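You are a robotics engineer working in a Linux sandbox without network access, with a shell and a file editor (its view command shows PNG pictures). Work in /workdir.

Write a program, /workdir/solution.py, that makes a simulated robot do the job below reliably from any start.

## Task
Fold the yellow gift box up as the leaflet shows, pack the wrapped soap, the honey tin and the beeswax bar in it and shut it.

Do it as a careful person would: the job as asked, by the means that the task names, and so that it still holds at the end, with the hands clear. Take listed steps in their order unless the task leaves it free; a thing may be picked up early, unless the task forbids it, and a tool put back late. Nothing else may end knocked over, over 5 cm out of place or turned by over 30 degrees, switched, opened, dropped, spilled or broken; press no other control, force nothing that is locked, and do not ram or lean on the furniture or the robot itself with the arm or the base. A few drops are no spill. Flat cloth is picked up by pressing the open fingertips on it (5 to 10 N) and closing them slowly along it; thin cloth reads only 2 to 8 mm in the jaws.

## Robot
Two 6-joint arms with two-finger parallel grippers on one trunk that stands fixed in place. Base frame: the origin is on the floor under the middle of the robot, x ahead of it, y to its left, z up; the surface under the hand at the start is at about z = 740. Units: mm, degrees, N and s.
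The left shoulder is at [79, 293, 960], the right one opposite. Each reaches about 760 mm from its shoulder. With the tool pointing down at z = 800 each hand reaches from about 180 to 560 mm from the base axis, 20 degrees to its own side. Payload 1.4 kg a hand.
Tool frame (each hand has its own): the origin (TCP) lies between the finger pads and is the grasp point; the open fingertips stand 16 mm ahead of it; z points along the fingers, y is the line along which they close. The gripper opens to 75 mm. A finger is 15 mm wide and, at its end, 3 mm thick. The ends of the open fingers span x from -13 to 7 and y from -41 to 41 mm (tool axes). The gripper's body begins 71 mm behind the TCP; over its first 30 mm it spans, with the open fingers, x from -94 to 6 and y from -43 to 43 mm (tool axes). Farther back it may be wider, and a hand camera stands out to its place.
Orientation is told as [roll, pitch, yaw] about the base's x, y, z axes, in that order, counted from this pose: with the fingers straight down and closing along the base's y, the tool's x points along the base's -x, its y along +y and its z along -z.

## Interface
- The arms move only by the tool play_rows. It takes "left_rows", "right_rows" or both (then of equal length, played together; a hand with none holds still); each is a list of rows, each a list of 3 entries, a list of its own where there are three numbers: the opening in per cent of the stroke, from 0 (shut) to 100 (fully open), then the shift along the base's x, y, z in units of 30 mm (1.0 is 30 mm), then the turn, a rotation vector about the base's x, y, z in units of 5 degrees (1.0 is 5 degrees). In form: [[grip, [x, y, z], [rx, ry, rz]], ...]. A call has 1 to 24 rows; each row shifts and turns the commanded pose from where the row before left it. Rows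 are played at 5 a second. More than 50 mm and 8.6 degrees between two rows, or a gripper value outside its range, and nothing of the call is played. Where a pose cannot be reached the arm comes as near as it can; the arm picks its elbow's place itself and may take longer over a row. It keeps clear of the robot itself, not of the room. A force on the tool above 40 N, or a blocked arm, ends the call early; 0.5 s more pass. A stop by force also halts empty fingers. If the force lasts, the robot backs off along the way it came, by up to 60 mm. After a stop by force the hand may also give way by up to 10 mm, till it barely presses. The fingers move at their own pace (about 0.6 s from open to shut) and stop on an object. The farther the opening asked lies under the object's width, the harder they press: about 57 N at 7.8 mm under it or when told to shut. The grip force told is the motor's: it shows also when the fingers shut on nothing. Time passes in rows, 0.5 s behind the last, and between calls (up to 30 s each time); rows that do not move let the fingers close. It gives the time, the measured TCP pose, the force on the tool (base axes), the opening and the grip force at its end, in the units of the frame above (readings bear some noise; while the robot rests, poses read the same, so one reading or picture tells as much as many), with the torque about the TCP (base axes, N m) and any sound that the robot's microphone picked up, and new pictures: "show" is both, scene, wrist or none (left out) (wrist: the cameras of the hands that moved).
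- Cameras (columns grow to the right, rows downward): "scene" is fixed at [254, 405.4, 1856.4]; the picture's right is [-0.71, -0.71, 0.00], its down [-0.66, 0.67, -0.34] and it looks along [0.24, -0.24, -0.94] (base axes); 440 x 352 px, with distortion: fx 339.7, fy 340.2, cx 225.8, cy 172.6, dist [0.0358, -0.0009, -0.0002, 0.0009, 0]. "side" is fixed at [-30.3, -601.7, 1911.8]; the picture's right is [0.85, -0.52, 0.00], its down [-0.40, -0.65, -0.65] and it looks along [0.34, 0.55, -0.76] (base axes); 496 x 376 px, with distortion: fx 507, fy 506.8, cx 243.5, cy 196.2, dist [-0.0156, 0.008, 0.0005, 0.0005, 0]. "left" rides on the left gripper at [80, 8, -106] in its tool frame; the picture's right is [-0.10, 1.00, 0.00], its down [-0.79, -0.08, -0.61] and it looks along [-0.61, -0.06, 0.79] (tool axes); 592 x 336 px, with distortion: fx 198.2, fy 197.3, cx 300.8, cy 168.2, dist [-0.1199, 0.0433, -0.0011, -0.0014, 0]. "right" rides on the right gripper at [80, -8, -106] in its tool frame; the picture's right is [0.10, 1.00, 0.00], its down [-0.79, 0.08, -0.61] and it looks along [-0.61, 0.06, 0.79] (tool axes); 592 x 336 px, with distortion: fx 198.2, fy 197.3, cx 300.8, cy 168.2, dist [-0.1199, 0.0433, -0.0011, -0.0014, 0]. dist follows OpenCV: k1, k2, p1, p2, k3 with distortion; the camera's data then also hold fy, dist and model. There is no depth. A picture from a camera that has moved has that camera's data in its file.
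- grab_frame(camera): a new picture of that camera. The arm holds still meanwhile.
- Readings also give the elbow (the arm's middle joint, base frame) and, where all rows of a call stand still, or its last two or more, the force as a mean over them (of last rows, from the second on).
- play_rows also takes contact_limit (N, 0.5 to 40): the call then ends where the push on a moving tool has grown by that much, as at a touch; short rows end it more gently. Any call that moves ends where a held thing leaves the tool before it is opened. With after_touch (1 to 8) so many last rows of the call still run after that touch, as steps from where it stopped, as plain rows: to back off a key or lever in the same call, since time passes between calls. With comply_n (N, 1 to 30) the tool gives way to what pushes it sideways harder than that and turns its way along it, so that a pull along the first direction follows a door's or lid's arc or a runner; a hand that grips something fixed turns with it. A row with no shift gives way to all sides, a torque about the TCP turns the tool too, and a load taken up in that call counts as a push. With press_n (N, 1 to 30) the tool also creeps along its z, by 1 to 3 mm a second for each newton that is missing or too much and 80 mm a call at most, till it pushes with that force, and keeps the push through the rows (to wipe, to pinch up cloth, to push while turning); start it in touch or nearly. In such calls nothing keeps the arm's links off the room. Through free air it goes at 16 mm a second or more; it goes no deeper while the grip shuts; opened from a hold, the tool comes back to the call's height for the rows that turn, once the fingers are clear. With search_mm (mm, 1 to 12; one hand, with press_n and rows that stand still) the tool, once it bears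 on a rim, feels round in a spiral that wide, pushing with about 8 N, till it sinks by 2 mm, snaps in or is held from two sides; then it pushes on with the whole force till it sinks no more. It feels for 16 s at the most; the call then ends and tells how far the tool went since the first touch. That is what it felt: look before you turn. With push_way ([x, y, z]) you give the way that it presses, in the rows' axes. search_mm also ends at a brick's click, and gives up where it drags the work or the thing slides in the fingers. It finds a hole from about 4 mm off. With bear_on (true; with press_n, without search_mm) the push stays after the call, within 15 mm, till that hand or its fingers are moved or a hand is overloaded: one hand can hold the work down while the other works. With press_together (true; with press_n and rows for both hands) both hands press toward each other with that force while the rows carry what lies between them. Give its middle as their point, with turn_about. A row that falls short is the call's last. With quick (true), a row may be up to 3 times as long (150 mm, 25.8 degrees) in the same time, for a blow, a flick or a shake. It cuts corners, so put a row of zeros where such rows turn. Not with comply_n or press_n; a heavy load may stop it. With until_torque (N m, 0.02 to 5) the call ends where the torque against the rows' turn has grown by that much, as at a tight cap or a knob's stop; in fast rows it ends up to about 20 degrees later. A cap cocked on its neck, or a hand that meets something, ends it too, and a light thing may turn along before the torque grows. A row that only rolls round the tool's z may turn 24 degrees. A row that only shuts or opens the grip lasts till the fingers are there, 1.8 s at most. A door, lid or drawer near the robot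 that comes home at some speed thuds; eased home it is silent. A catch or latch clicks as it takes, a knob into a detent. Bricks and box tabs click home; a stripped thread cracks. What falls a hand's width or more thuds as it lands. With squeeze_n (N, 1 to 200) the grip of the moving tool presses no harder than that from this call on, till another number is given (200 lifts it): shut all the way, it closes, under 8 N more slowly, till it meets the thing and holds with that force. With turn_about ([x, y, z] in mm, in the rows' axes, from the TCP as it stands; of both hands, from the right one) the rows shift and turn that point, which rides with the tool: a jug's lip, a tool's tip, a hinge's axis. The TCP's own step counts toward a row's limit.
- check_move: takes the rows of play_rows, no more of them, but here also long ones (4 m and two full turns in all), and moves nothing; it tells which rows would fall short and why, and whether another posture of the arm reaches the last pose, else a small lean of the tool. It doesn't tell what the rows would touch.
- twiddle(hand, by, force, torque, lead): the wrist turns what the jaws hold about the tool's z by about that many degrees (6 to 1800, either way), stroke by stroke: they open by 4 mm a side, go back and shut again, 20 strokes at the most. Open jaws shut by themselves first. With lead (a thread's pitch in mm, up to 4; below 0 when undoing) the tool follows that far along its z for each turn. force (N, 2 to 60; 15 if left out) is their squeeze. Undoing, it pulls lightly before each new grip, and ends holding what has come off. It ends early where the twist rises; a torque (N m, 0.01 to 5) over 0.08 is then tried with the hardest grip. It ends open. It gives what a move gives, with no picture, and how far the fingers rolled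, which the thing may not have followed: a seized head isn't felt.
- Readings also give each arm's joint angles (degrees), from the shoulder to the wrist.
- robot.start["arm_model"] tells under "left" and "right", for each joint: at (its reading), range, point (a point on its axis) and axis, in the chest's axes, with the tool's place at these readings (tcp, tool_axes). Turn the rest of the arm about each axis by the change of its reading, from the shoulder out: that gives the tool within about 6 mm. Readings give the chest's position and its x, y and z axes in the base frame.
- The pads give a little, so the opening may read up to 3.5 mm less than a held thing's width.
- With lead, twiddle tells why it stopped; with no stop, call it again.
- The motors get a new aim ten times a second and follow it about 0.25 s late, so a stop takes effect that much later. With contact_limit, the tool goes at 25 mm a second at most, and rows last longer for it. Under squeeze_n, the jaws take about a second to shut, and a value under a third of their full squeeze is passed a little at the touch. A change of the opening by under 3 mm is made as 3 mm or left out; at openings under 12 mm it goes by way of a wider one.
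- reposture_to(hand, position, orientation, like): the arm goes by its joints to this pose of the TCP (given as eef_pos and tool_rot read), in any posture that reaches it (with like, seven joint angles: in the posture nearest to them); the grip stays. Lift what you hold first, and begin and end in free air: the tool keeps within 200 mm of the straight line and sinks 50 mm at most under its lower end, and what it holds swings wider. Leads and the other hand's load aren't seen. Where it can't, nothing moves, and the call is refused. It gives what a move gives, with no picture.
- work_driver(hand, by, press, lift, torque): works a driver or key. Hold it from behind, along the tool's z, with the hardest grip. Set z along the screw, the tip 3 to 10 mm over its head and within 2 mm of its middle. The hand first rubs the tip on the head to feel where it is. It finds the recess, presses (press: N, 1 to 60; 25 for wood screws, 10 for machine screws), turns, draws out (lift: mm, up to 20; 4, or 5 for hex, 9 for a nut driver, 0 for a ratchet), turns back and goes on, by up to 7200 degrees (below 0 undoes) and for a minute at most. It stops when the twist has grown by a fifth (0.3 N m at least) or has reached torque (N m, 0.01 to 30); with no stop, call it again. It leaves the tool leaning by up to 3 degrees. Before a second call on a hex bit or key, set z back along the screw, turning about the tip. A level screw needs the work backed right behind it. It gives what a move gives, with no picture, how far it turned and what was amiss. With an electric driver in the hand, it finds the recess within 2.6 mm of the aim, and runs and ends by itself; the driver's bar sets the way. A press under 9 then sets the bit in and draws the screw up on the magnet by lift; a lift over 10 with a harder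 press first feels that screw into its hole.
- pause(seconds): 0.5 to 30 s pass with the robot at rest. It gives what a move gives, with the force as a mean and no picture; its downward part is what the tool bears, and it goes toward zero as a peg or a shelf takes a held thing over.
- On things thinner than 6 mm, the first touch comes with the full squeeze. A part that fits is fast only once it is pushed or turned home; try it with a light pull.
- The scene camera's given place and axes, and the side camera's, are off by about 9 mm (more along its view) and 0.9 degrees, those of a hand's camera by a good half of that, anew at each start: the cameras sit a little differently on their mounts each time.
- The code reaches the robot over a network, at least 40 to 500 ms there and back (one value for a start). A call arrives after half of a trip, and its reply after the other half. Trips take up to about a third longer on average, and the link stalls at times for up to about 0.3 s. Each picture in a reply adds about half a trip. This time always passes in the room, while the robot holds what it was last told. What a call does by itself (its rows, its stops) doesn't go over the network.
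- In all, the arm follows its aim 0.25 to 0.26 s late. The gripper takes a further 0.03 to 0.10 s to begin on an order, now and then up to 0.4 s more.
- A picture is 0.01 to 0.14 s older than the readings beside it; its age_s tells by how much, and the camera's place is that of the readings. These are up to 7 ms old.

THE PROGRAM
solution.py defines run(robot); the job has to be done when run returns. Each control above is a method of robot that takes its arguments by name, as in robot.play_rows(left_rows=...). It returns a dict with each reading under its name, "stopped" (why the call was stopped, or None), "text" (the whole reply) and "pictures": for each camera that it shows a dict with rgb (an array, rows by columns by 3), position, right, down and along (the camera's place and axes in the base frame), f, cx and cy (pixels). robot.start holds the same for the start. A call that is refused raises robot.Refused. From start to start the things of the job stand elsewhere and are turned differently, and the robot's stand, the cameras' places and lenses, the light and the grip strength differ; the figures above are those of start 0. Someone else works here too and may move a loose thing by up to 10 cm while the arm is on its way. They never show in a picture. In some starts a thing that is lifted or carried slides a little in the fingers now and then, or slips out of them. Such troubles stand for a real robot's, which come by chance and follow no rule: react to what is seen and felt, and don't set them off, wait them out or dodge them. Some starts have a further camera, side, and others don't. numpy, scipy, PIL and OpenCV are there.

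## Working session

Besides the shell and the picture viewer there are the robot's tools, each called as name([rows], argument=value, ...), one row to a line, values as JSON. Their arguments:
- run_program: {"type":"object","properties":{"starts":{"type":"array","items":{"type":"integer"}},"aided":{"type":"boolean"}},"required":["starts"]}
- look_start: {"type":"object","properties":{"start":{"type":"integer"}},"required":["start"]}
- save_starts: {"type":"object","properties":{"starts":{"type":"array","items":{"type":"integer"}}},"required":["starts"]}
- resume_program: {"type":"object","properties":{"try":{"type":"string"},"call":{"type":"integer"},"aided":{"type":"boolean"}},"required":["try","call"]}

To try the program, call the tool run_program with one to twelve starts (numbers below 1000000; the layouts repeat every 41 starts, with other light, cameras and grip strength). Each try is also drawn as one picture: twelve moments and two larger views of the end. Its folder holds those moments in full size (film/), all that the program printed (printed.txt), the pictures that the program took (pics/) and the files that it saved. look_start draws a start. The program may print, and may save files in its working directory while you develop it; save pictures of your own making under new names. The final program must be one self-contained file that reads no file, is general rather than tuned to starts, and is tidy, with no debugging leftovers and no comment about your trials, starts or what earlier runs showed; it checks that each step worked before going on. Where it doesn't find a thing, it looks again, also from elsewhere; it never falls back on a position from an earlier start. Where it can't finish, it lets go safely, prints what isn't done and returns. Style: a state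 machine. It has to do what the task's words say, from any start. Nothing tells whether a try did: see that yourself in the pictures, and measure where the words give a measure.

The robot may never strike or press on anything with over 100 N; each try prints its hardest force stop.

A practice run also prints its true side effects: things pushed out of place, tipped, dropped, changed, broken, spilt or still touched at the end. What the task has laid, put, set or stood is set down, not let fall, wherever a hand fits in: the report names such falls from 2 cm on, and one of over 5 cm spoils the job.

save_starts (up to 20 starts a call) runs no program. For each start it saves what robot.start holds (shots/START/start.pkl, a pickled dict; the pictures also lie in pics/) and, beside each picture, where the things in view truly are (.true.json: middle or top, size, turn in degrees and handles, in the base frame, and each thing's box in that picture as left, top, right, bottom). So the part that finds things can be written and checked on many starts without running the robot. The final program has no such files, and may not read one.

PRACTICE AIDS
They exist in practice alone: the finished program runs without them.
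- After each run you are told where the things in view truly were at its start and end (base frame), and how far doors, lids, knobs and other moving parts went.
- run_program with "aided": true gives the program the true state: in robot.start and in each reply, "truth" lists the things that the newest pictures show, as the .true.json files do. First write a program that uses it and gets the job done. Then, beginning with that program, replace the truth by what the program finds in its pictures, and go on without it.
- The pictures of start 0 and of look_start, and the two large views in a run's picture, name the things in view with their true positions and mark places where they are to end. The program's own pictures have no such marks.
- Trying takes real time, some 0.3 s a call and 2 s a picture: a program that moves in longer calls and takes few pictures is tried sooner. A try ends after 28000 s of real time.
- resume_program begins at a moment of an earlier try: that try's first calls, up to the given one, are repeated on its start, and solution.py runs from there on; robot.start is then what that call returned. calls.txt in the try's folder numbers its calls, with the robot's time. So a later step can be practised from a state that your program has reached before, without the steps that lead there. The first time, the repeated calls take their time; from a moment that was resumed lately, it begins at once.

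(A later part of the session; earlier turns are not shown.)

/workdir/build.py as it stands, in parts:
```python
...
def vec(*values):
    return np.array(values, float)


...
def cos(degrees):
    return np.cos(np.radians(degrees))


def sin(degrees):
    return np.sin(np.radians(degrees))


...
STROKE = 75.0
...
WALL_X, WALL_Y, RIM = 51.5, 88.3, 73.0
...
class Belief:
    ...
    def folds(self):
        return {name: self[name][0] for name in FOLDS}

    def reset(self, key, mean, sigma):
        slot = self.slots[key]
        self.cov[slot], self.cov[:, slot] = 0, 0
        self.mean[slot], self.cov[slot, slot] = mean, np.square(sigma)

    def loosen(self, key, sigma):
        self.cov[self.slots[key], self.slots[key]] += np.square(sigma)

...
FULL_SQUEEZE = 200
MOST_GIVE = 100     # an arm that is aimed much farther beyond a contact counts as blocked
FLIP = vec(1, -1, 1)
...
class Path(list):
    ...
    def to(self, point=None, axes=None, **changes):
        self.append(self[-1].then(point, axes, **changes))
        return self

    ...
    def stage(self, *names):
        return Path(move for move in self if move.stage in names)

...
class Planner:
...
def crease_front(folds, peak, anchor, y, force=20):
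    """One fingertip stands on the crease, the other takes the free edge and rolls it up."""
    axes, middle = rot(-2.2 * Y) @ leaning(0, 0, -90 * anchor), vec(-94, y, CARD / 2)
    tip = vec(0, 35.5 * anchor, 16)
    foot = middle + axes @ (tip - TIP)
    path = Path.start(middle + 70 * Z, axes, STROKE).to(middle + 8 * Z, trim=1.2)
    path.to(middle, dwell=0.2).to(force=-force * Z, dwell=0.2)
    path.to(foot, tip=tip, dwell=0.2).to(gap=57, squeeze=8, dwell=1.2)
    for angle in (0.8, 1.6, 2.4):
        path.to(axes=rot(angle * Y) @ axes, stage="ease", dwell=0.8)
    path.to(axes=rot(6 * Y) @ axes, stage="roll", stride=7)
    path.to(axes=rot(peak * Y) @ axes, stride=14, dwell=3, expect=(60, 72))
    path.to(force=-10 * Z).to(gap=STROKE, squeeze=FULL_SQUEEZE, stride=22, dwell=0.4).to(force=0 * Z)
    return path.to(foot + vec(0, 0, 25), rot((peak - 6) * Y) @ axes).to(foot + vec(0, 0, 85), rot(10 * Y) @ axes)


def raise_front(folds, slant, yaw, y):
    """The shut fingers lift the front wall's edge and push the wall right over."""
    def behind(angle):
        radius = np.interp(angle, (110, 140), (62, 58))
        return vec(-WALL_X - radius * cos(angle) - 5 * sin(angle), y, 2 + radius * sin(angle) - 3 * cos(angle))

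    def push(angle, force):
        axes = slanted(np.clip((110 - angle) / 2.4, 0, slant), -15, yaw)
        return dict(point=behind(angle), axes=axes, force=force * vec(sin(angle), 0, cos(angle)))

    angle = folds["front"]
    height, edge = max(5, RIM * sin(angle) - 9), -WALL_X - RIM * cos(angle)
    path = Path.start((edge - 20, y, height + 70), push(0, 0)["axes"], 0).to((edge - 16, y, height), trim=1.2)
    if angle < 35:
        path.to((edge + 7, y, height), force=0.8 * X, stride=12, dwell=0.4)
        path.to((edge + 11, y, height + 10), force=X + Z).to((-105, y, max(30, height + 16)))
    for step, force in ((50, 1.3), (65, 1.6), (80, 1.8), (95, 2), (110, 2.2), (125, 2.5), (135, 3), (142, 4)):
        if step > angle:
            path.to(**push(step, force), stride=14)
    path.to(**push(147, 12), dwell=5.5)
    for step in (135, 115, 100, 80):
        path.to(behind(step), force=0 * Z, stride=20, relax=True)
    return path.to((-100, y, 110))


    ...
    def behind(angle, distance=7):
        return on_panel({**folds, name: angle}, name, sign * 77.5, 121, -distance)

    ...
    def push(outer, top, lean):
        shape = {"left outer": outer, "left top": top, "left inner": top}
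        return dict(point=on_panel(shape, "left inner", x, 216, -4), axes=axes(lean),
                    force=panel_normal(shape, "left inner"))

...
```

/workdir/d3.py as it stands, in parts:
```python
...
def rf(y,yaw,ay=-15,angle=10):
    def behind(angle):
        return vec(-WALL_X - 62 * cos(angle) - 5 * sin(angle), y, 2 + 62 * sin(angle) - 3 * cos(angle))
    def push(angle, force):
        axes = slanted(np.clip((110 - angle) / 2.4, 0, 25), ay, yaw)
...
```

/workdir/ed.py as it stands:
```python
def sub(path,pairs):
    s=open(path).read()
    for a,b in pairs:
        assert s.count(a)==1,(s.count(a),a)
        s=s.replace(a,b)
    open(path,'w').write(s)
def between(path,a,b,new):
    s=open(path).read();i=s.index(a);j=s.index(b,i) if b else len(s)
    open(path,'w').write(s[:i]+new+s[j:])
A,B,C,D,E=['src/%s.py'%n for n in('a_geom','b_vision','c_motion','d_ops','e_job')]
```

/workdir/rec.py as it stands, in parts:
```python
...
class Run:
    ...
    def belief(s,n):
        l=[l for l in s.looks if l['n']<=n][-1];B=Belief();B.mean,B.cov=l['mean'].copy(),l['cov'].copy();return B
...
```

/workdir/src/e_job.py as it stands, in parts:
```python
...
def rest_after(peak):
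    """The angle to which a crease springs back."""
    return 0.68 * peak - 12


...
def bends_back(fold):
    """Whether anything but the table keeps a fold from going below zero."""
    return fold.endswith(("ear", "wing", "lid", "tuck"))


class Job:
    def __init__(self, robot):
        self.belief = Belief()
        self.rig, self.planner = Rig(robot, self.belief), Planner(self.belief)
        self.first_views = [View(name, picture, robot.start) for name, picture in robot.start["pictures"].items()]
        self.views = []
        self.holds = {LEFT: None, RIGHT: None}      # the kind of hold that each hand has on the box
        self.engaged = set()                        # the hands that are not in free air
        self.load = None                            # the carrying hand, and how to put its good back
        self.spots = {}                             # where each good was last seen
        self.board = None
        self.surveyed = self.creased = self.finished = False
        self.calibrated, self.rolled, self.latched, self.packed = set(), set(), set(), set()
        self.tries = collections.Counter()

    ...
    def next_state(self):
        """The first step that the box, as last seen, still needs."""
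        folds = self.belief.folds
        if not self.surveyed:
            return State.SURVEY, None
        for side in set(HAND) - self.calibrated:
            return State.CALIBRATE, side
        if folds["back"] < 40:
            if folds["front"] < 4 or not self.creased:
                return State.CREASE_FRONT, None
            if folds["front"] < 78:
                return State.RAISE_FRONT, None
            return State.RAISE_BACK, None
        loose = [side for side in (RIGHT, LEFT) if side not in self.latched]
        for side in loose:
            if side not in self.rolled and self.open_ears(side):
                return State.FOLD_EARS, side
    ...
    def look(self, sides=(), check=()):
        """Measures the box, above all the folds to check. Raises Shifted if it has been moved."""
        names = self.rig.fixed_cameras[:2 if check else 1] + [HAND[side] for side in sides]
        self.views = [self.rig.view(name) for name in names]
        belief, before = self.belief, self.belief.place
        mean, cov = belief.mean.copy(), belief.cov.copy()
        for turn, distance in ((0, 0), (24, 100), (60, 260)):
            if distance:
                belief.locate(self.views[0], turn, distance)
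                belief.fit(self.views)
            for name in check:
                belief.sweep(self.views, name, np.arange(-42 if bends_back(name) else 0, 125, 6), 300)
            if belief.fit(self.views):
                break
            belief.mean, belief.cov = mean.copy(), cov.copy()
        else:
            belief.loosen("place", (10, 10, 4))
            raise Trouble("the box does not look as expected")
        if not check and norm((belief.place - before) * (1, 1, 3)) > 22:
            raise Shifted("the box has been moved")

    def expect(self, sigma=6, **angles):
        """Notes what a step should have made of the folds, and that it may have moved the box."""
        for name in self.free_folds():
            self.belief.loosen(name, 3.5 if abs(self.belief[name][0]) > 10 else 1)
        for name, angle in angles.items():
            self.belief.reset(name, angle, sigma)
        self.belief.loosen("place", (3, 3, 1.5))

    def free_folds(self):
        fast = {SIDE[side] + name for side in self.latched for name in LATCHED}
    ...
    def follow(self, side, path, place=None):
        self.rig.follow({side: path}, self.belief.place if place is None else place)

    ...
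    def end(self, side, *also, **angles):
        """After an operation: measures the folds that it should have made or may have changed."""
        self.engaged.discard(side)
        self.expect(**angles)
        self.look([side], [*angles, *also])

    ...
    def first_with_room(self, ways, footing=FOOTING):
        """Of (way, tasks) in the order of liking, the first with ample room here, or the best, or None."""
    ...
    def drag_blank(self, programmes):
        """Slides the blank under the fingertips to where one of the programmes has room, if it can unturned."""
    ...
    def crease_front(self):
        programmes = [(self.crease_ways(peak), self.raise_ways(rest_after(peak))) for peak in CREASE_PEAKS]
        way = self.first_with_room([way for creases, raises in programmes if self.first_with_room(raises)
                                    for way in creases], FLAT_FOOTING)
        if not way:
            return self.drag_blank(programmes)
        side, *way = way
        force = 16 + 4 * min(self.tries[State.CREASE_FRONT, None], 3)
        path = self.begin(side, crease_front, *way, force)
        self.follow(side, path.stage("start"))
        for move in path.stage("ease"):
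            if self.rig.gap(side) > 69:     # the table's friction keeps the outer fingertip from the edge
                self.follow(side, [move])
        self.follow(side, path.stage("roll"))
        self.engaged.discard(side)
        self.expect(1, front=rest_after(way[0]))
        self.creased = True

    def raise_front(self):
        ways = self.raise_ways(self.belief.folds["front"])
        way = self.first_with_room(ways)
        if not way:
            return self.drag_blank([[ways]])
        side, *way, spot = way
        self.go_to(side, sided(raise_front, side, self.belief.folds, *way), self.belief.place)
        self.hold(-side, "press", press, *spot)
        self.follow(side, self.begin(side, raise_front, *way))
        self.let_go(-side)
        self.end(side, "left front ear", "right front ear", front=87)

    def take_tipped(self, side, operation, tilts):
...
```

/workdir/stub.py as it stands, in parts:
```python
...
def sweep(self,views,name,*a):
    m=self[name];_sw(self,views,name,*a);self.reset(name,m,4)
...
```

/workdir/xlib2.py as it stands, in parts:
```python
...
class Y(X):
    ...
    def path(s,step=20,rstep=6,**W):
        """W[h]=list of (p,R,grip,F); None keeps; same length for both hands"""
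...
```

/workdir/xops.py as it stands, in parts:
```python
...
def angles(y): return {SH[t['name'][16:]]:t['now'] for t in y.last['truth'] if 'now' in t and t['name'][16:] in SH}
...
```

```bash
cd /workdir && sed -n 1,330p src/b_vision.py
```

```text
# ------------------------------------------------------------------------------------- vision

# The fingers' outline as a hand's camera sees it: (z, y beyond the pad) along their flat face,
# and (z, x) along the far edge of the pad.
FINGER_FACE_X, FINGER_END_Z = 7.4, 12.85
FINGER_OUTER = [(15.7, -1.54), (11.7, 2.06), (7.7, 2.83), (2.7, 3.7), (-2.3, 4.6), (-7.3, 5.45),
                (-13.3, 6.65), (-19.3, 8.99), (-25.3, 11.49), (-31.3, 13.97), (-37.3, 16.48),
                (-43.3, 18.98)]
FINGER_INNER = [(10.7, -8.45), (5.7, -12.98), (-0.3, -18.02), (-6.3, -21.92), (-12.3, -25.87),
                (-18.3, -29.76), (-24.3, -33.88), (-30.3, -37.81), (-36.3, -41.96)]


def read_joints(readings, side):
    return inverse(side, vec(*readings[HAND[side] + "_eef_pos"]),
                   from_rpy(readings[HAND[side] + "_tool_rot"]))


def sample(image, u, v, outside=0.0):
    return cv2.remap(image, np.float32(u), np.float32(v), cv2.INTER_LINEAR, borderValue=outside)


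def grown(mask, radius):
    shape = cv2.getStructuringElement(cv2.MORPH_ELLIPSE, (2 * radius + 1,) * 2)
    return cv2.dilate(np.uint8(mask), shape)


class View:
    """A picture with its lens, its colour maps and the posture of the arm that took it."""

    def __init__(self, name, picture, readings):
        self.name, self.rgb = name, picture["rgb"]
        self.side = {"left": LEFT, "right": RIGHT}.get(name)
        self.focal, self.centre = vec(picture["f"], picture["fy"]), vec(picture["cx"], picture["cy"])
        self.dist = vec(*picture["dist"])
        u, _, v = np.linalg.svd(np.c_[picture["right"], picture["down"], picture["along"]])
        self.axes, self.position = u @ v, vec(*picture["position"])
        if self.side:
            self.q, self.gap = read_joints(readings, self.side), readings[name + "_finger_gap"]
            tool = Posture(self.side, self.q)
            self.axes, self.position = tool.axes.T @ self.axes, (self.position - tool.tcp) @ tool.axes
        red, green, blue = cv2.split(cv2.GaussianBlur(np.float32(self.rgb), (0, 0), 0.6))
        total = (red + green + blue + 24) / 3
        self.yellow, self.warm = (green - blue) / total, (red - green) / total
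        wood = (self.yellow > 0.22) & (self.warm > 0.6 * self.yellow)
        wood |= wood.sum() < 500
        self.light = np.maximum(red, green) / np.median(red[wood])
        self.gold = self.yellow - self.warm / 2
        self.gold -= np.median(self.gold[wood])
        # The robot is grey, black or white; where it stands, nothing is known of the card.
        robot = (self.yellow < 0.17) | (self.light < (0.42 if self.side else 0.3))
        self.usable = np.float32(1 - grown(robot, 3 if self.side else 2))
        self.coloured = np.float32(1 - grown(self.yellow < 0.17, 1))
        self.shade = np.log(total)
        self.card = np.clip((self.gold - 0.15) / 0.08, -1, 1) * self.usable

    def project(self, camera, points):
        seen = (points - camera[1]) @ camera[0]
        xy = seen[..., :2] / np.maximum(seen[..., 2], norm(seen[..., :2]) / 2.5 + 1e-6)[..., None]
        x, y, r2 = xy[..., 0], xy[..., 1], dot(xy, xy)
        k1, k2, p1, p2 = self.dist[:4]
        skew = np.stack([2 * p1 * x * y + p2 * (r2 + 2 * x * x),
                         2 * p2 * x * y + p1 * (r2 + 2 * y * y)], -1)
        return (xy * (1 + k1 * r2 + k2 * r2 * r2)[..., None] + skew) * self.focal + self.centre

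    def cast(self, camera, pixels, height):
        """Where the rays through these pixels meet the level plane at this height."""
        ideal = np.float64((pixels - self.centre) / self.focal).reshape(-1, 1, 2)
        xy = cv2.undistortPointsIter(ideal, np.eye(3), self.dist, None, None, (3, 40, 1e-6))
        rays = np.c_[xy.reshape(-1, 2), np.ones(len(xy))] @ camera[0].T
        return camera[1] + rays * ((camera[1][2] - height) / np.maximum(-rays[:, 2:], 0.05))

    def edge_rows(self, camera, points, along, outward):
        """For points on edges: pixels, the edges' normals there, and how a twist moves them."""
        pixels = self.project(camera, points)
        slopes = np.stack([self.project(camera, points + 0.1 * e) - pixels for e in (X, Y, Z)], -1) * 10
        tangent = np.einsum("nij,nj->ni", slopes, along)
        normal = tangent[:, ::-1] * (1, -1) / (norm(tangent)[:, None] + 1e-9)
        normal *= np.sign(dot(np.einsum("nij,nj->ni", slopes, outward), normal))[:, None]
        gradient = np.einsum("ni,nij->nj", normal, slopes)
        return pixels, normal, np.c_[np.cross(points, gradient), gradient]

    def silhouette(self, camera, rims):
        mask = np.zeros(self.card.shape, np.float32)
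        for rim in rims:
            cv2.fillPoly(mask, [np.int32(self.project(camera, rim) * 8)], 1, shift=3)
        return mask


def twists(axes, through=None):
    """Twists (6 x n) of a degree's turn about these axes, or of a millimetre's shift along them."""
    axes = np.atleast_2d(axes)
    if through is None:
        return np.c_[0 * axes, axes].T
    return np.radians(np.c_[axes, np.cross(through, axes)]).T


def find_edges(image, usable, pixels, normals, reach, width, floor):
    """Offset and height of the steepest fall along each normal, from a level above `floor`."""
    far = np.max(reach) + width / 2
    steps, span = np.arange(-far, far + 0.1, 0.25), int(width * 4)
    u, v = np.moveaxis(pixels[:, None] + steps[:, None] * normals[:, None], -1, 0)
    profile, offsets = sample(image, u, v), steps[span // 2:][:len(steps) - span]
    fall = (profile[:, :-span] - profile[:, span:]) * (profile[:, :-span] > floor)
    fall *= sample(usable, u, v)[:, span // 2:][:, :len(offsets)] > 0.9
    share = np.abs(offsets) / np.reshape(reach, (-1, 1))
    best = (fall * (share <= 1) * (1 - 0.3 * share ** 2)).argmax(1)
    return offsets[best], fall[np.arange(len(best)), best]


def robust_step(information, drift, rows, errors, noise, scale):
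    """The Gauss-Newton step, with outliers weighed down, and the information after it."""
    step = np.zeros(len(drift))
    for _ in range(4):
        weights = 1 / noise ** 2 / (1 + ((errors - rows @ step) / scale) ** 2)
        total = information + rows.T @ (rows * weights[:, None])
        step = np.linalg.solve(total, rows.T @ (weights * errors) - information @ drift)
    return step, total


def convincing(matched, seen, surprise):
    """Whether a fit has found enough of an outline, and near enough to where that was expected."""
    return matched >= max(25, 0.55 * seen) and surprise <= 60


def finger_outline(gap):
    """Points on the fingers' outline, with the outline's direction and its outward side."""
    points, along, outward = [], [], []
    for s in (-1, 1):
        lines = [([(FINGER_FACE_X, s * (gap / 2 + y), z) for z, y in FINGER_OUTER], s * Y)]
        if gap > 60:
            lines.append(([(x, s * gap / 2, z) for z, x in FINGER_INNER], -s * Y))
        for line, side in lines:
            points += line + [(FINGER_FACE_X, s * (gap / 2 + 1), FINGER_END_Z)]
            along += list(np.gradient(np.array(line), axis=0)) + [Y]
            outward += [side] * len(line) + [Z]
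    return np.array(points), np.array(along), np.array(outward)


class Belief:
    """One Gaussian over the arms' errors, the cameras' places, the box's place and its folds."""

    def __init__(self):
        blocks = {"place": ((400, 200, 0), (300, 300, 90))}
        blocks.update({name: ((0,), (0.4,)) for name in FOLDS})
        blocks.update({name: ((0,) * 6, (0.7,) * 3 + (7, 7, 10)) for name in ("scene", "side")})
        for side in HAND:
            blocks[side, "offset"] = ((0, -0.5, 0.7, 1.6, 0, 0), (1.5, 1.5, 1.5, 3, 3, 4))
            blocks[side, "sag"] = ((0, 0.09, 0.04, 0.6, 1.5, 0), (0.01, 0.04, 0.1, 0.5, 0.7, 0.01))
            blocks[side, "base"] = ((0, -1.4, 0, 7, 0, -5), (0.6, 0.6, 0.01, 5, 4, 4))
            blocks[side, "mount"] = ((0, 0, 0, -2, 0, 2.7), (0.4, 0.4, 0.4, 4, 3, 4))
        ends = np.cumsum([len(mean) for mean, _ in blocks.values()])
        self.slots = {key: np.arange(end - len(blocks[key][0]), end) for key, end in zip(blocks, ends)}
        self.mean = np.concatenate([mean for mean, _ in blocks.values()]).astype(float)
        self.cov = np.diag(np.concatenate([sigma for _, sigma in blocks.values()]) ** 2.0)

    def __getitem__(self, key):
        return self.mean[self.slots[key]]

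    @property
    def place(self):
        return self["place"]

    @property
    def folds(self):
        return {name: self[name][0] for name in FOLDS}

    def reset(self, key, mean, sigma):
        slot = self.slots[key]
        self.cov[slot], self.cov[:, slot] = 0, 0
        self.mean[slot], self.cov[slot, slot] = mean, np.square(sigma)

    def loosen(self, key, sigma):
        self.cov[self.slots[key], self.slots[key]] += np.square(sigma)

    def true_posture(self, side, q):
        """Where the arm really is when its joints read q."""
        arm = Posture(side, q + self[side, "offset"] + self[side, "sag"] * Posture(side, q).weight_torques())
        turn, origin = rot(self[side, "base"][:3]), shoulder_of(side)
        shift = origin + self[side, "base"][3:] - turn @ origin
        arm.points, arm.tcp = arm.points @ turn.T + shift, arm.tcp @ turn.T + shift
        arm.hinges, arm.axes = arm.hinges @ turn.T, turn @ arm.axes
        return arm

    def joints_for(self, side, tcp, axes):
        """What the joints read when the tool really is at this pose."""
        turn, origin = rot(self[side, "base"][:3]), shoulder_of(side)
        q = inverse(side, (tcp - origin - self[side, "base"][3:]) @ turn + origin, turn.T @ axes)
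        return q - self[side, "offset"] - self[side, "sag"] * Posture(side, q).weight_torques()

    def camera(self, view):
        """Axes and position of a view's camera."""
        if not view.side:
            return rot(self[view.name][:3]) @ view.axes, view.position + self[view.name][3:]
        arm, mount = self.true_posture(view.side, view.q), self[view.side, "mount"]
        return arm.axes @ rot(mount[:3]) @ view.axes, arm.tcp + arm.axes @ (view.position + mount[3:])

    def camera_twists(self, view, position):
        moves = np.zeros((6, len(self.mean)))
        if not view.side:
            moves[:, self.slots[view.name]] = np.c_[twists(np.eye(3), position), twists(np.eye(3))]
            return moves
        side, arm = view.side, self.true_posture(view.side, view.q)
        joints = twists(arm.hinges, arm.points)
        moves[:, self.slots[side, "offset"]] = joints
        moves[:, self.slots[side, "sag"]] = joints * Posture(side, view.q).weight_torques()
        moves[:, self.slots[side, "base"]] = np.c_[twists(np.eye(3), arm.points[0]), twists(np.eye(3))]
        moves[:, self.slots[side, "mount"]] = np.c_[twists(arm.axes.T, position), twists(arm.axes.T)]
        return moves

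    def fit_mount(self, side, views):
        """Finds how a hand's camera sits on the hand from the fingers' outline in its pictures."""
        start, slot = self[side, "mount"], self.slots[side, "mount"]
        information, mount = np.linalg.inv(self.cov[np.ix_(slot, slot)]), start.copy()
        for reach in (20, 10, 4, 2, 2):
            rows, errors = [], []
            for view in views:
                camera = rot(mount[:3]) @ view.axes, view.position + mount[3:]
                pixels, normals, wrenches = view.edge_rows(camera, *finger_outline(view.gap))
                offsets, falls = find_edges(-view.light, 1 + 0 * view.light, pixels, normals, reach, 2, -0.6)
                moves = np.c_[twists(np.eye(3), camera[1]), twists(np.eye(3))]
                rows.append(-(wrenches @ moves)[falls > 0.14])
                errors.append(offsets[falls > 0.14])
            scale = max(0.6, reach / 4)
            mount += robust_step(information, mount - start, np.vstack(rows), np.concatenate(errors),
                                 scale, scale)[0]
        self.reset((side, "mount"), mount, (0.3, 0.3, 0.3, 0.8, 0.8, 0.8))

    def rims(self, folds=None, place=None):
        place = self.place if place is None else place
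        return [placed(place, rim) for rim in panel_points(folds or self.folds, "rim")]

    def card_edges(self):
        """Points on all edges of the card with their directions, and which folds carry them."""
        box_axes, origin = table_frame(self.place)
        folds, parts, hinges = self.folds, [], []
        for name, panel in PANELS.items():
            axes, shift = panel_frame(folds, name)
            axes, shift = box_axes @ axes, box_axes @ shift + origin
            ones = np.ones((len(panel.edge), 1))
            parts.append((panel.edge @ axes.T + shift, panel.normals @ axes.T, ones * axes[:, 2],
                          ones * [fold in lineage(name) for fold in FOLDS]))
            if name in FOLDS:
                hinges.append(twists(axes @ panel.hinge, axes @ panel.pivot + shift))
        return *map(np.vstack, zip(*parts)), np.hstack(hinges)

    def outline_rows(self, view, camera, edges, rims):
        """The card's outline in a view: pixels, normals, pixels per mm and the Jacobian."""
        points, outward, faces, carried, hinges = edges
        pixels, normals, wrenches = view.edge_rows(camera, points, np.cross(faces, outward), outward)
        pixels += normals * np.abs(dot(wrenches[:, 3:], faces))[:, None] * CARD / 2
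        zoom, mask = norm(wrenches[:, 3:]), view.silhouette(camera, rims)

        def at(image, offset):
            return sample(image, *(pixels + normals * np.reshape(offset, (-1, 1))).T[:, None])[0]

        keep = ((at(mask, 1.5) + at(mask, 3.5) < 0.2) & (at(mask, -2 - 1.5 * zoom) > 0.8)
                & (at(view.usable, -2) + at(view.usable, 2) > 1.9) & (zoom < 4))
        wrenches = wrenches[keep]
        rows = -wrenches @ self.camera_twists(view, camera[1])
        rows[:, self.slots["place"]] = wrenches @ np.c_[twists([X, Y]), twists(Z, vec(*self.place[:2], 0))]
        rows[:, [self.slots[name][0] for name in FOLDS]] = wrenches @ hinges * carried[keep]
        jitter = -wrenches @ np.c_[twists(np.eye(3), camera[1]), twists(np.eye(3))]
        return pixels[keep], normals[keep], zoom[keep], rows, np.c_[jitter, np.ones(len(jitter))]

    def fit(self, views):
        """Fits the card's outline to these views. Keeps the result only if it is a good match."""
        start, size = self.mean.copy(), len(self.mean)
        # Each view has its own small error of turn, of shift, and of how far bright edges bloom.
        spreads = [np.repeat((0.2, 0.7, 0.3) if view.side else (0.02, 0.3, 0.4), (3, 3, 1)) for view in views]
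        prior = block_diag(self.cov, np.diag(np.concatenate(spreads) ** 2))
        information, drift = np.linalg.inv(prior), np.zeros(len(prior))
        for narrowing in (1, 0.6, 0.35, 0.2, 0.1, 0.05):
            edges, rims, found, shares = self.card_edges(), self.rims(), [], []
            for view, slot in zip(views, np.arange(size, len(drift)).reshape(-1, 7)):
                axes, position = self.camera(view)
                camera = rot(drift[slot[:3]]) @ axes, position + drift[slot[3:6]]
                pixels, normals, zoom, rows, jitter = self.outline_rows(view, camera, edges, rims)
                if len(pixels) < 8:
                    continue
                rows = np.pad(rows, ((0, 0), (0, len(drift) - size)))
                rows[:, slot] = jitter
                slack = np.hypot(0.6, 1.2 * zoom)
                reach = np.clip(2.5 * narrowing * np.sqrt(dot(rows @ prior, rows)), 2.5 * slack, 40)
                pixels += drift[slot[6]] * normals
                offsets, falls = find_edges(view.gold, view.usable, pixels, normals, reach, 3, 0.12)
                hit = falls > 0.09
                found.append([a[hit] for a in (rows, offsets, 2 * slack, np.maximum(0.8 * slack, reach / 4))])
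                shares.append(((hit & (np.abs(offsets) < 1.6 * slack)).sum(), len(hit)))
            if not found:
                break
            step, total = robust_step(information, drift, *map(np.concatenate, zip(*found)))
            drift += step
            self.mean = start + drift[:size]
        matched, seen = np.sum(shares, 0) if shares else (0, 0)
        if not convincing(matched, seen, drift @ information @ drift):
            self.mean = start
            return False
        self.cov = np.linalg.inv(total)[:size, :size]
        return True

    def contour_score(self, view, camera, folds, name):
        """The length (mm) of a panel's visible edges that show in the shading, less those that do not."""
        panel, (axes, shift) = PANELS[name], panel_frame(folds, name)
        box_axes, origin = table_frame(self.place)
        points = panel.edge @ axes.T + shift
        shown = ~hidden(folds, (camera[1] - origin) @ box_axes, points)
        shown &= np.abs((panel.edge - panel.pivot) @ np.cross(panel.hinge, Z)) > CARD
        outward = panel.normals @ axes.T @ box_axes.T
        pixels, normals, _ = view.edge_rows(camera, placed(self.place, points),
                                            np.cross(box_axes @ axes[:, 2], outward), outward)
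        u, v = np.moveaxis(pixels[:, None] + np.linspace(-1, 1, 7)[:, None] * normals[:, None] * (3 if view.side else 1.5), -1, 0)
        shown &= sample(view.coloured, u, v).min(1) > 0.9
        return 6 * (np.clip(np.ptp(sample(view.shade, u, v), axis=1) / 0.07 - 1.5, -1, 1) * shown).sum()

    def sweep(self, views, name, angles, doubt):
        """Sets a fold to the angle that fits the views best; a change has to outweigh the doubt (mm2)."""
        folds, cameras = self.folds, [self.camera(view) for view in views]
        moving = [name in lineage(panel) for panel in PANELS]
        fixed = [rim for rim, moves in zip(self.rims(), moving) if not moves]
        pivot = placed(self.place, on_panel(folds, name, *PANELS[name].pivot[:2])[None])[0]
        evidence = [view.card * (1 - view.silhouette(camera, fixed))
                    * (max(norm(camera[1] - pivot), 150) / view.focal[0]) ** 2
                    for view, camera in zip(views, cameras)]
        angles, scores = np.r_[folds[name], angles], []
        for angle in angles:
            shape = {**folds, name: angle}
            rims = list(itertools.compress(self.rims(shape), moving))
            scores.append(sum(float(np.vdot(area, view.silhouette(camera, rims)))
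```

```bash
cd /workdir && cat rec.py && cat d18.py && python3 d18.py 059
```

```text
import os
os.environ.setdefault('OMP_NUM_THREADS','1');os.environ.setdefault('OPENBLAS_NUM_THREADS','1')
import pickle,json,glob,time,sys
for f in('a_geom','b_vision','c_motion','d_ops','e_job'): exec(compile(open('src/%s.py'%f).read(),'src/%s.py'%f,'exec'))
np.set_printoptions(precision=1,suppress=True,linewidth=200)
_d=open('dev.py').read();exec(_d[_d.index('TN = '):_d.index('class Cap')])
class Run:
    def __init__(s,name):
        s.dir='runs/'+name;recs,s.looks=pickle.load(open(s.dir+'/record.pkl','rb'))
        s.recs=[]
        for r in recs:
            while len(s.recs)<r[0]: s.recs.append((len(s.recs),'refused',{},{'stopped':None,'text':''}))
            s.recs.append(r)
        fs=sorted(f for f in glob.glob(s.dir+'/pics/*.png') if '/000_' not in f)
        s.files=dict(zip([r[0] for r in s.recs if r[1]=='grab_frame'],sorted(fs,key=lambda f:int(os.path.basename(f).split('_')[0]))))
    def readings(s,n):
        r={}
        for k in range(max(0,n-6),n+1): r.update(s.recs[k][3])
        return r
    def view(s,n):
        c,p=next(iter(s.recs[n][3]['pictures'].items()));v=View(c,{**p,'rgb':cv2.imread(s.files[n])[...,::-1].copy()},s.readings(n));v.call=n;return v
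    def views_after(s,n):
        o=[]
        while n+1<len(s.recs) and s.recs[n+1][1]=='grab_frame' and s.recs[n+1][2]['camera'] not in [v.name for v in o]: n+=1;o.append(s.view(n))
        return o
    def belief(s,n):
        l=[l for l in s.looks if l['n']<=n][-1];B=Belief();B.mean,B.cov=l['mean'].copy(),l['cov'].copy();return B
    def truth(s,n):
        F={k:0. for k in FOLDS};pl=None
        for k in range(n+1):
            for t in s.recs[k][3].get('truth') or []:
                m=t['name'].replace('yellow gift box','').strip()
                if m in TN: F[TN[m]]=t['now']
                if t['name']=='yellow gift box': pl=vec(*t['centre'][:2],(t['yaw']+180)%180-90)
        return pl,F
    def commands(s,n,side):
        """commanded tool poses of the rows of call n"""
        h=HAND[side];p,R=None,None
        for k in range(n+1):
            _,name,a,r=s.recs[k];out=[]
            for g,d,w in a.get(h+'_rows',[]) if name=='play_rows' else []:
                p=p+30*vec(*d);R=rot(5*vec(*w))@R;out.append((p,R,g*.75))
            if k==0 or r['stopped'] or 'out of reach' in r['text'] or a.get('hand')==h: p,R=vec(*r[h+'_eef_pos']),from_rpy(r[h+'_tool_rot'])
        return out
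def draw(B,v,scale=1,feat=False,dots=True):
    im=v.rgb[...,::-1].copy() if not feat else cv2.applyColorMap(np.uint8(np.clip((v.gold+.2)/.7,0,1)*255),cv2.COLORMAP_TURBO)
    im=cv2.resize(im,None,fx=scale,fy=scale,interpolation=cv2.INTER_CUBIC);cam=B.camera(v)
    for r in B.rims(): cv2.polylines(im,[np.int32(((v.project(cam,r)+.5)*scale-.5)*8)],True,(255,120,0),1,cv2.LINE_AA,3)
    return im
def crop(B,v,size=420,rad=300,**k):
    if v.side: return draw(B,v,1,**k)
    cam=B.camera(v);c=placed(B.place,vec(40,0,30)[None])[0];u=v.project(cam,c);r=rad/norm(c-cam[1])*v.focal[0];sc=size/2/r
    im=cv2.copyMakeBorder(draw(B,v,sc,**k),size,size,size,size,0);x,y=np.int32(u*sc+size/2);return im[y:y+size,x:x+size]
def sheet(ims,cols,out='v/m.png'):
    rows=[ims[k:k+cols] for k in range(0,len(ims),cols)];W=max(sum(i.shape[1] for i in r) for r in rows);o=[]
    for r in rows:
        a=np.zeros((max(i.shape[0] for i in r),W,3),np.uint8);x=0
        for i in r: a[:i.shape[0],x:x+i.shape[1]]=i;x+=i.shape[1]
        o.append(a)
    cv2.imwrite(out,np.vstack(o))
from rec import *
for d in sorted(glob.glob('runs/%s_start*'%sys.argv[1])):
    R=Run(d[5:]);log=open(d+'/log.txt').read().splitlines()
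    for l in log:
        if 'begin' in l and 'raise_front' in l:
            n0=int(l.split()[0]);h=l.split()[3];side=1 if h=='left' else -1
            ks=[n for n in range(n0,min(n0+14,len(R.recs))) if R.recs[n][2].get('seconds',0)>5]
            if not ks: continue
            n=ks[0];B=R.belief(n);ax,o=table_frame(B.place);s=''
            c=R.commands(n-1,side)[-1]
            for k in(n-1,n):
                rd=R.readings(k);A=B.true_posture(side,read_joints(rd,side));tip=(A.tcp+A.axes@TIP-o)@ax;pl,F=R.truth(k);sh=(vec(*(pl-R.truth(n0)[0])[:2],0)@ax)[0]
                s+=' | F%.1f e%.0f r%.0f a%.0f f%s slid%.0f'%(F['front'],F['left front ear'],np.hypot(tip[0]+WALL_X-sh,tip[2]-1.5),atan2(tip[2]-1.5,-tip[0]-WALL_X+sh),(vec(*rd[h+'_wrist_force'])@ax).round().astype(int),sh)
            print(d[14:],l.split('raise_front')[1],s,'err %.0f'%norm(c[0]-rd[h+'_eef_pos']),'rest',[R.truth(n+k)[1]['front'] for k in(1,4)])
11  [16, 70, 35]  | F140.2 e-9 r50 a141 f[-11  -2  10] slid7 | F140.7 e-12 r50 a141 f[-7 -2  8] slid7 err 42 rest [82.0, 82.0]
13  [25, 90, 35]  | F140.7 e-10 r53 a142 f[-12  -8   9] slid5 | F142.0 e-14 r53 a142 f[-8 -2  8] slid6 err 44 rest [82.8, 82.8]
16  [16, 70, 35]  | F140.8 e-10 r48 a140 f[-13  -1  11] slid6 | F141.4 e-13 r48 a140 f[-7  0  9] slid6 err 42 rest [82.5, 82.5]
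2  [25, 70, -20]  | F141.8 e-14 r51 a141 f[-8  1  9] slid7 | F143.4 e-19 r52 a143 f[-8 -1 10] slid7 err 40 rest [83.7, 83.7]
21  [25, 70, -20]  | F142.8 e-15 r55 a141 f[-9  0 10] slid3 | F144.3 e-21 r55 a143 f[-8  0  9] slid3 err 40 rest [84.3, 84.2]
25  [25, -100, -20]  | F141.2 e-12 r55 a140 f[-6 -1 10] slid5 | F142.9 e-17 r55 a142 f[-7 -1  9] slid5 err 31 rest [83.4, 83.3]
26  [25, 70, 35]  | F138.4 e-6 r49 a140 f[-12  -4   8] slid10 | F139.4 e-9 r49 a140 f[-8 -3  7] slid11 err 41 rest [81.3, 81.3]
3  [25, 70, -20]  | F141.0 e-12 r53 a138 f[-5  2  8] slid7 | F142.6 e-16 r53 a139 f[-6  0 10] slid7 err 42 rest [83.2, 83.1]
30  [25, 70, 35]  | F137.6 e-4 r44 a140 f[-10   0   8] slid16 | F137.9 e-6 r44 a140 f[-8 -1  7] slid16 err 35 rest [80.4, 80.4]
39  [25, 70, 35]  | F142.1 e-14 r56 a141 f[-12  -2   9] slid4 | F143.6 e-19 r56 a143 f[-8  0  8] slid4 err 41 rest [83.8, 83.8]
7  [25, 70, -20]  | F138.0 e-6 r43 a133 f[-8 -1  7] slid20 | F138.4 e-7 r43 a133 f[-7 -2  7] slid20 err 35 rest [81.0, 80.9]
```

```bash
cd /workdir && cat d15.py && python3 d15.py 059 2>&1 | cut -c1-250 | head -70; python3 d18.py 058 | cut -c1-200
```

```text
from rec import *
for d in sorted(glob.glob('runs/%s_start*'%sys.argv[1])):
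    if len(sys.argv)>2 and d.split('start')[1] not in sys.argv[2:]: continue
    R=Run(d[5:]);log=open(d+'/log.txt').read().splitlines()
    for l in log:
        if 'begin' in l and 'roll_wall' in l:
            n0=int(l.split()[0]);h=l.split()[3];side=1 if h=='left' else -1
            ks=[n for n in range(n0,min(n0+25,len(R.recs))) if R.recs[n][2].get('squeeze_n')==10]
            if not ks: print(d,l);continue
            print(d[14:],h,ks[0],'F%.0f B%.0f'%tuple(R.truth(ks[0])[1][k] for k in('front','back')),end='');s=''
            for n in range(ks[0]-2,min(ks[0]+5,len(R.recs))):
                if h+'_rows' not in R.recs[n][2]: continue
                rd=R.readings(n);B=R.belief(n);ax,o=table_frame(B.place);A=B.true_posture(side,read_joints(rd,side));tip=(A.tcp+A.axes@TIP-o)@ax;F=R.truth(n)[1]
                s+=' | g%.1f y%.0f z%.0f f%.0f %.0f,%.0f,%.0f%s'%(rd[h+'_finger_gap'],abs(tip[1]),tip[2],rd[h+'_wrist_force'][2],*(F[SIDE[side]+k] for k in('outer','top','inner')),' C'*('click' in R.recs[n][3]['text']))
                if 'click' in R.recs[n][3]['text']: break
            print(s)
11 right 251 F82 B88 | g39.5 y69 z31 f1 90,68,80 | g8.4 y83 z20 f0 90,68,112 | g9.1 y83 z20 f0 90,68,112 | g9.1 y84 z9 f14 90,69,111 | g9.1 y84 z8 f17 90,69,111 | g8.4 y82 z26 f0 90,65,115 | g8.8 y83 z26 f0 90,65,115
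runs/059_start11 294 484.3   begin right roll_wall []
runs/059_start11 330 547.9   begin right roll_wall []
13 right 214 F83 B88 | g40.0 y70 z33 f1 90,68,78 | g8.5 y83 z23 f0 90,68,112 | g8.9 y83 z23 f0 90,68,112 | g9.2 y83 z7 f13 90,69,111 | g9.2 y83 z7 f13 90,69,111 | g8.5 y84 z27 f-0 90,66,114 | g8.9 y84 z27 f-0 90,66,114
runs/059_start13 266 424.8 TROUBLE the box does not look as expected ['roll_wall', 'station', 'bring', 'hold', 'f', 'begin', 'f', 'look']
runs/059_start13 277 444.9 TROUBLE the box does not look as expected ['roll_wall', 'station', 'bring', 'hold', 'f', 'begin', 'f', 'look']
16 right 226 F83 B88 | g39.5 y68 z34 f1 90,69,78 | g8.4 y82 z21 f-0 90,68,112 | g9.1 y82 z21 f0 90,68,112 | g9.5 y83 z11 f14 90,70,110 | g9.1 y83 z11 f15 90,70,110 | g8.4 y82 z24 f0 90,67,113 | g9.1 y82 z24 f-0 90,67,113
runs/059_start16 264 429.6 TROUBLE the box does not look as expected ['roll_wall', 'hold', 'f', 'begin', 'f', 'look']
runs/059_start16 365 566.0   begin right roll_wall []
2 right 233 F84 B88 | g39.9 y70 z35 f1 90,83,62 | g8.4 y84 z28 f2 90,70,110 | g9.1 y84 z28 f2 90,70,110 | g9.5 y86 z7 f14 90,82,98 C
2 left 248 F88 B88 | g39.9 y69 z33 f4 90,100,45 | g8.4 y83 z25 f5 90,71,110 | g9.1 y83 z25 f5 90,71,110 | g9.5 y83 z8 f8 90,83,97 C
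21 right 216 F85 B88 | g39.8 y69 z35 f1 90,88,57 | g8.4 y83 z28 f2 90,69,111 | g9.0 y83 z28 f2 90,69,111 | g9.4 y84 z7 f12 90,82,98 C
21 left 231 F88 B88 | g39.8 y69 z33 f3 90,99,46 | g8.4 y82 z26 f4 90,70,110 | g9.0 y82 z26 f4 90,70,110 | g9.2 y82 z10 f12 90,84,96 C
25 right 258 F84 B87 | g40.3 y71 z35 f1 90,69,77 | g8.1 y84 z24 f1 90,68,112 | g8.9 y84 z24 f0 90,68,112 | g9.2 y84 z9 f12 90,69,111 | g9.2 y84 z9 f15 90,69,111 | g8.5 y84 z25 f-2 90,67,113 | g8.9 y84 z25 f-1 90,67,113
25 right 314 F84 B63 | g31.8 y74 z61 f9 91,-12,132 | g9.6 y82 z59 f7 90,39,130 | g10.4 y82 z59 f5 90,43,127 | g11.8 y85 z7 f10 90,57,121 | g11.8 y86 z7 f11 90,57,120 | g8.1 y86 z19 f0 90,57,123 | g8.9 y86 z19 f0 90,59,121
26 right 207 F82 B71 | g40.0 y64 z33 f1 89,76,72 | g8.4 y76 z21 f2 90,68,112 | g9.0 y76 z21 f2 90,68,112 | g10.1 y76 z8 f15 90,70,110 | g10.1 y76 z7 f14 90,70,110 | g8.4 y79 z23 f0 90,68,112 | g9.0 y79 z23 f0 90,68,112
3 right 211 F84 B88 | g40.0 y69 z35 f0 90,77,68 | g8.5 y83 z28 f2 90,69,111 | g9.0 y83 z28 f2 90,69,111 | g9.5 y84 z9 f13 90,78,102 | g9.4 y83 z8 f14 90,79,102 | g8.7 y82 z28 f1 90,78,103 | g9.2 y83 z28 f-0 90,78,103
3 left 232 F88 B88 | g40.5 y70 z32 f2 90,100,46 | g8.5 y83 z27 f7 90,70,110 | g9.0 y83 z27 f7 90,71,110 | g9.2 y84 z11 f10 90,83,97 C
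30 right 214 F81 B88 | g40.2 y71 z33 f1 90,70,75 | g8.5 y85 z24 f2 90,68,112 | g9.0 y85 z24 f1 90,68,112 | g9.4 y84 z7 f13 90,70,110 | g9.4 y84 z7 f14 90,71,109 | g8.5 y86 z26 f-0 90,66,114 | g9.0 y87 z26 f-1 90,66,114
runs/059_start30 258 409.2   begin right roll_wall []
runs/059_start30 298 478.8 TROUBLE the box does not look as expected ['roll_wall', 'hold', 'f', 'begin', 'f', 'look']
39 right 259 F84 B88 | g40.5 y71 z36 f0 90,89,54 | g8.4 y83 z28 f2 90,68,112 | g8.9 y83 z28 f2 90,68,112 | g9.3 y83 z7 f12 90,82,98 C
39 left 275 F88 B88 | g15.4 y80 z28 f7 90,75,97 | g8.6 y85 z31 f0 90,70,110 | g8.9 y85 z31 f0 90,70,110 | g9.3 y86 z21 f9 90,81,100 C
7 right 263 F81 B88 | g39.8 y69 z34 f-0 90,73,73 | g8.4 y83 z29 f2 90,68,112 | g9.0 y83 z29 f4 90,68,112 | g9.2 y85 z9 f14 90,76,104 | g9.2 y85 z9 f14 90,77,103 | g8.4 y83 z25 f-0 90,80,100 C
7 left 280 F88 B88 | g40.0 y71 z33 f3 90,100,45 | g8.4 y85 z26 f4 90,70,110 | g9.0 y85 z26 f4 90,70,110 | g9.5 y85 z11 f9 90,83,97 C
```

```bash
cd /workdir && sed -n 330,350p src/b_vision.py; for s in 30 21 39 3 26 11 13 25 29 16 2 7; do echo "== $s"; grep -E "look" runs/059_start$s/log.txt | awk '{print}' | python3 -c "
import sys,re
seen=set()
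for l in sys.stdin:
    t=float(l.split()[1])
    for m in re.finditer(r'(\w+) (-?\d+)/(-?\d+)',l):
        k,a,b=m.group(1),int(m.group(2)),int(m.group(3))
        if abs(a-b)>14 and (k,) not in seen: seen.add((k,));print('  t%.0f %s %d/%d'%(t,k,a,b),end='')
print()
"; grep TROUBLE runs/059_start$s/log.txt | head -1 | cut -c1-100; done
```

```text
            scores.append(sum(float(np.vdot(area, view.silhouette(camera, rims)))
                              + 5 * self.contour_score(view, camera, shape, name)
                              for view, camera, area in zip(views, cameras, evidence)))
        scores = np.array(scores) - doubt * np.minimum(np.abs(angles - folds[name]) / 20, 1)
        self.reset(name, angles[scores.argmax()], 4)

    def locate(self, view, turn, distance):
        """Searches a fixed camera's picture for the box, within this turn and distance."""
        camera, cell, half = self.camera(view), 5, 66
        steps = np.arange(-half - distance // cell, half + distance // cell + 1) * cell
        ground = np.stack(np.meshgrid(steps, steps, [0]), -1)[:, :, 0] + vec(*self.place[:2], TABLE)
        evidence = sample(view.card, *np.moveaxis(view.project(camera, ground), -1, 0))
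        best = (-np.inf,)
        for yaw in self.place[2] + np.arange(-turn, turn + 1, 4):
            shape = np.zeros((2 * half + 1,) * 2, np.uint8)
            for rim in self.rims(place=vec(*self.place[:2], yaw)):
                shadow = camera[1] + (rim - camera[1]) * (camera[1][2] - TABLE) / (camera[1][2] - rim[:, 2:])
                cv2.fillPoly(shape, [np.int32(((shadow[:, :2] - self.place[:2]) / cell + half) * 8)], 1, shift=3)
            pattern = np.float32(shape) * 1.3 - np.float32(grown(shape, 3)) * 0.3
            _, score, _, spot = cv2.minMaxLoc(cv2.matchTemplate(evidence, pattern, cv2.TM_CCORR))
            best = max(best, (score, *(self.place[:2] + steps[np.add(spot, half)]), yaw))
== 30
  t388 Ri 49/68  t405 Rt 52/37  t455 Rbe 88/72  t492 Lw -19/1
233 375.3 TROUBLE the tab did not click ['roll_wall']
== 21

== 39
  t215 Lfe -42/-7
 55  86.6 TROUBLE a move was cut short: out of reach ['crease_front', 'follow', 'follow', 'flush', '
== 3
  t111 Lfe 18/-3
== 26
  t135 Lfe 72/-1  t320 Lo 32/-2  t320 Lt 2/34  t410 Rt 60/41  t410 Ri 48/68  t410 Li 22/0  t441 Ro 50/72  t501 Rbe 90/73  t560 Rfe 85/151
226 397.0 TROUBLE the tab did not click ['roll_wall']
== 11
  t462 Ri 49/70  t462 Rt 58/40  t544 Ro 50/68  t544 Lo 29/14
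270 450.3 TROUBLE the tab did not click ['roll_wall']
== 13
  t114 Lfe 23/-1  t382 Ri 50/69  t382 Rt 55/39
233 369.4 TROUBLE the tab did not click ['roll_wall']
== 25
  t478 Lfe 60/80  t478 Rt 55/37  t478 Rbe 88/73  t478 Ri 49/68
 74 129.1 TROUBLE a move was cut short: out of reach ['raise_front', 'f', 'begin', 'go_to', 'travel'
== 29

 57  90.0 TROUBLE a move was cut short: out of reach ['crease_front', 'follow', 'follow', 'flush', '
== 16
  t415 Rt 56/40  t415 Ri 49/69  t442 Lfe 6/76  t442 Lbe 43/73  t442 Ro 51/70
245 402.4 TROUBLE the tab did not click ['roll_wall']
== 2
  t152 Lfe 12/-7
== 7

 61 133.9 TROUBLE a move was cut short: stopped in row 12 (right hand): the arm was blocked; the com
```

```bash
cd /workdir && for d in runs/058_start*; do n=$(grep -m1 "begin.*raise_front" $d/log.txt | awk '{print $1}'); [ -z "$n" ] && continue; echo "$d $(grep -m1 'begin.*raise_front' $d/log.txt | cut -c10-) $(grep -m1 'begin.*press' $d/log.txt | cut -c10-)"; awk -v n=$n '$1>n+3 && $1<n+9' $d/trace.txt | grep -E " F[0-9]" | cut -c1-130 | head -3; done; grep -n "147\|148\|142" src_058/d_ops.py
```

```text
runs/058_start0    begin left raise_front [16, 70]    begin right press [33, 25, 16]
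 77 133.3  play_ L21      g0.0/0.0 F140 Rfe-8 Lfe-8 box[404. 181. -12.] t0 
 80 137.8  play_ L1       g0.0/0.0 F142 Rfe-14 Lfe-14 
runs/058_start16    begin left raise_front [25, 70]    begin right press [33, 25, 16]
129 216.2  play_ L21      g0.0/0.0 F140 Lfe-10 Rfe-10 
130 218.8  pause 2        g0.0/0.0 F141 Lfe-13 Rfe-13 
runs/058_start21    begin left raise_front [25, 70]    begin right press [33, 70, 16]
 65 116.4  play_ L22      g0.0/0.0 F135 Rfe-2 Lfe-2 Rbe1 box[487. 223. -11.] t0 
runs/058_start25    begin left raise_front [16, 45]    begin right press [33, 75, 16]
 77 123.5  play_ L21      g0.0/0.0 F19 box[437. 125.  27.] t0 
runs/058_start29    begin left raise_front [25, 70]    begin right press [33, 25, 16]
104 180.7  play_ L22      g0.0/0.0 Rfe-7 F139 Lfe-7 box[417. 273. -19.] t0 
runs/058_start30    begin left raise_front [25, 70]    begin right press [33, 25, 16]
 67 110.3  play_ L22      g0.0/0.0 Rfe-6 F138 Lfe-6 box[455.  85.  -5.] t0 
runs/058_start8    begin left raise_front [25, 70]    begin right press [33, 25, 16]
 70 113.6  play_ L22      g0.0/0.0 Rfe-8 F140 Lfe-8 
98:    for step, force in ((50, 1.3), (65, 1.6), (80, 1.8), (95, 2), (110, 2.2), (125, 2.5), (135, 3), (142, 4)):
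101:    path.to(**push(147, 6), dwell=2).to(trim=1.5, dwell=3.5)
```

```bash
cd /workdir && grep -h -B1 -m1 "RAISE_BACK" runs/059_start*/log.txt | grep look | cut -c1-120; python3 - <<'E'
from ed import *
sub(C,[("MOST_GIVE = 100 ","MOST_GIVE = 92  ")])
sub(D,[("""    path.to(force=-10 * Z).to(gap=STROKE, squeeze=FULL_SQUEEZE, stride=22, dwell=0.4).to(force=0 * Z)
""","""    path.to(gap=STROKE, squeeze=FULL_SQUEEZE, force=0 * Z, stride=22, stage="leave")
"""),
("""        radius = np.interp(angle, (110, 140), (62, 58))
        return vec(-WALL_X - radius * cos(angle) - 5 * sin(angle), y, 2 + radius * sin(angle) - 3 * cos(angle))
""","""        return vec(-WALL_X - 62 * cos(angle) - 5 * sin(angle), y, 2 + 62 * sin(angle) - 3 * cos(angle))
"""),
("""    path.to(**push(147, 12), dwell=5.5)
""","""    path.to(behind(148), force=15.5 * vec(sin(158), 0, cos(158)), dwell=9)      # steeply, or the blank slides
""")])
sub(E,[("""        self.follow(side, path.stage("roll"))
        self.engaged.discard(side)
        self.expect(1, front=rest_after(way[0]))
        self.creased = True
""","""        self.follow(side, path.stage("roll"))
        self.expect(1, front=rest_after(way[0]))
        self.follow(side, path.stage("leave"))
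        self.engaged.discard(side)
"""),
("""        way = self.first_with_room(ways)
        if not way:
            return self.drag_blank([[ways]])
""","""        way = self.first_with_room(pair for pair in ways if pair[0] != self.last_way) or self.first_with_room(ways)
        if not way:
            return self.drag_blank([[ways]])
        self.last_way = way
"""),
("""        self.end(side, "left front ear", "right front ear", front=87)
""","""        for name in ("left front ear", "right front ear"):
            self.belief.reset(name, -10, 4)
        self.end(side, front=88)
"""),
("self.surveyed = self.creased = self.finished = False","self.surveyed = self.finished = False\n        self.worked = set()                         # the folds that have been bent\n        self.last_way = None"),
("""if folds["front"] < 4 or not self.creased:""","""if folds["front"] < 4 or "front" not in self.worked:"""),
("""                belief.sweep(self.views, name, np.arange(-42 if bends_back(name) else 0, 125, 6), 300)
""","""                angles = np.arange(-42 if bends_back(name) else 0, 125 if name in self.worked else 10, 6)
                belief.sweep(self.views, name, angles, 300)
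"""),
("""            self.belief.reset(name, angle, sigma)
        self.belief.loosen("place", (3, 3, 1.5))
""","""            self.belief.reset(name, angle, sigma)
        self.worked |= {name for name, angle in angles.items() if angle > 5}
        self.belief.loosen("place", (3, 3, 1.5))
""")])
E
grep -n "creased" src/*.py d1.py stub.py
```

```text
103 190.2   look [1] dplace [ 7.5 -1.4  0. ] F 84/82 Rfe 0/-1 Lfe 6/-1
 72 113.7   look [1] dplace [ 0.1 -2.1  0. ] Rfe -5/-1 F 86/83 Lfe 23/-1
 82 143.0   look [1] dplace [ 9.7 -1.3 -0.4] F 83/82 Lfe -6/-1 Rfe -2/-1
 86 152.5   look [1] dplace [-3.  -5.1  0.2] F 86/84 Rfe -7/-7 Lfe 12/-7
 73 132.9   look [1] dplace [5.5 0.2 0.6] F 88/84 Rfe -7/-8 Lfe -1/-8
118 211.6   look [1] dplace [ 5.7 -1.5  0.2] F 86/83 Lfe -2/-5 Rfe -6/-5
 74 134.8   look [1] dplace [ 7.4 -2.1 -0.1] Rfe -3/-1 F 84/81 Lfe 72/-1
 72 111.2   look [1] dplace [15.7 -2.7 -0.3] Rfe -6/-3 F 87/83 Lfe 18/-3
 73 122.1   look [1] dplace [-1.2 -1.2 -0. ] Rfe -5/-1 F 81/80 Lfe 0/-1
118 215.2   look [1] dplace [ 3.  -4.9 -0.2] Rfe -10/-7 F 85/84 Lfe -42/-7
119 251.2   look [1, -1] dplace [2.  1.6 0.9] Rfe -1/-1 F 84/81 Ro 1/0 Ri -1/-0 Rbe -2/0 Lfe -0/-1 B 3/0 Lo 1/0 Lbe -2/0
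```

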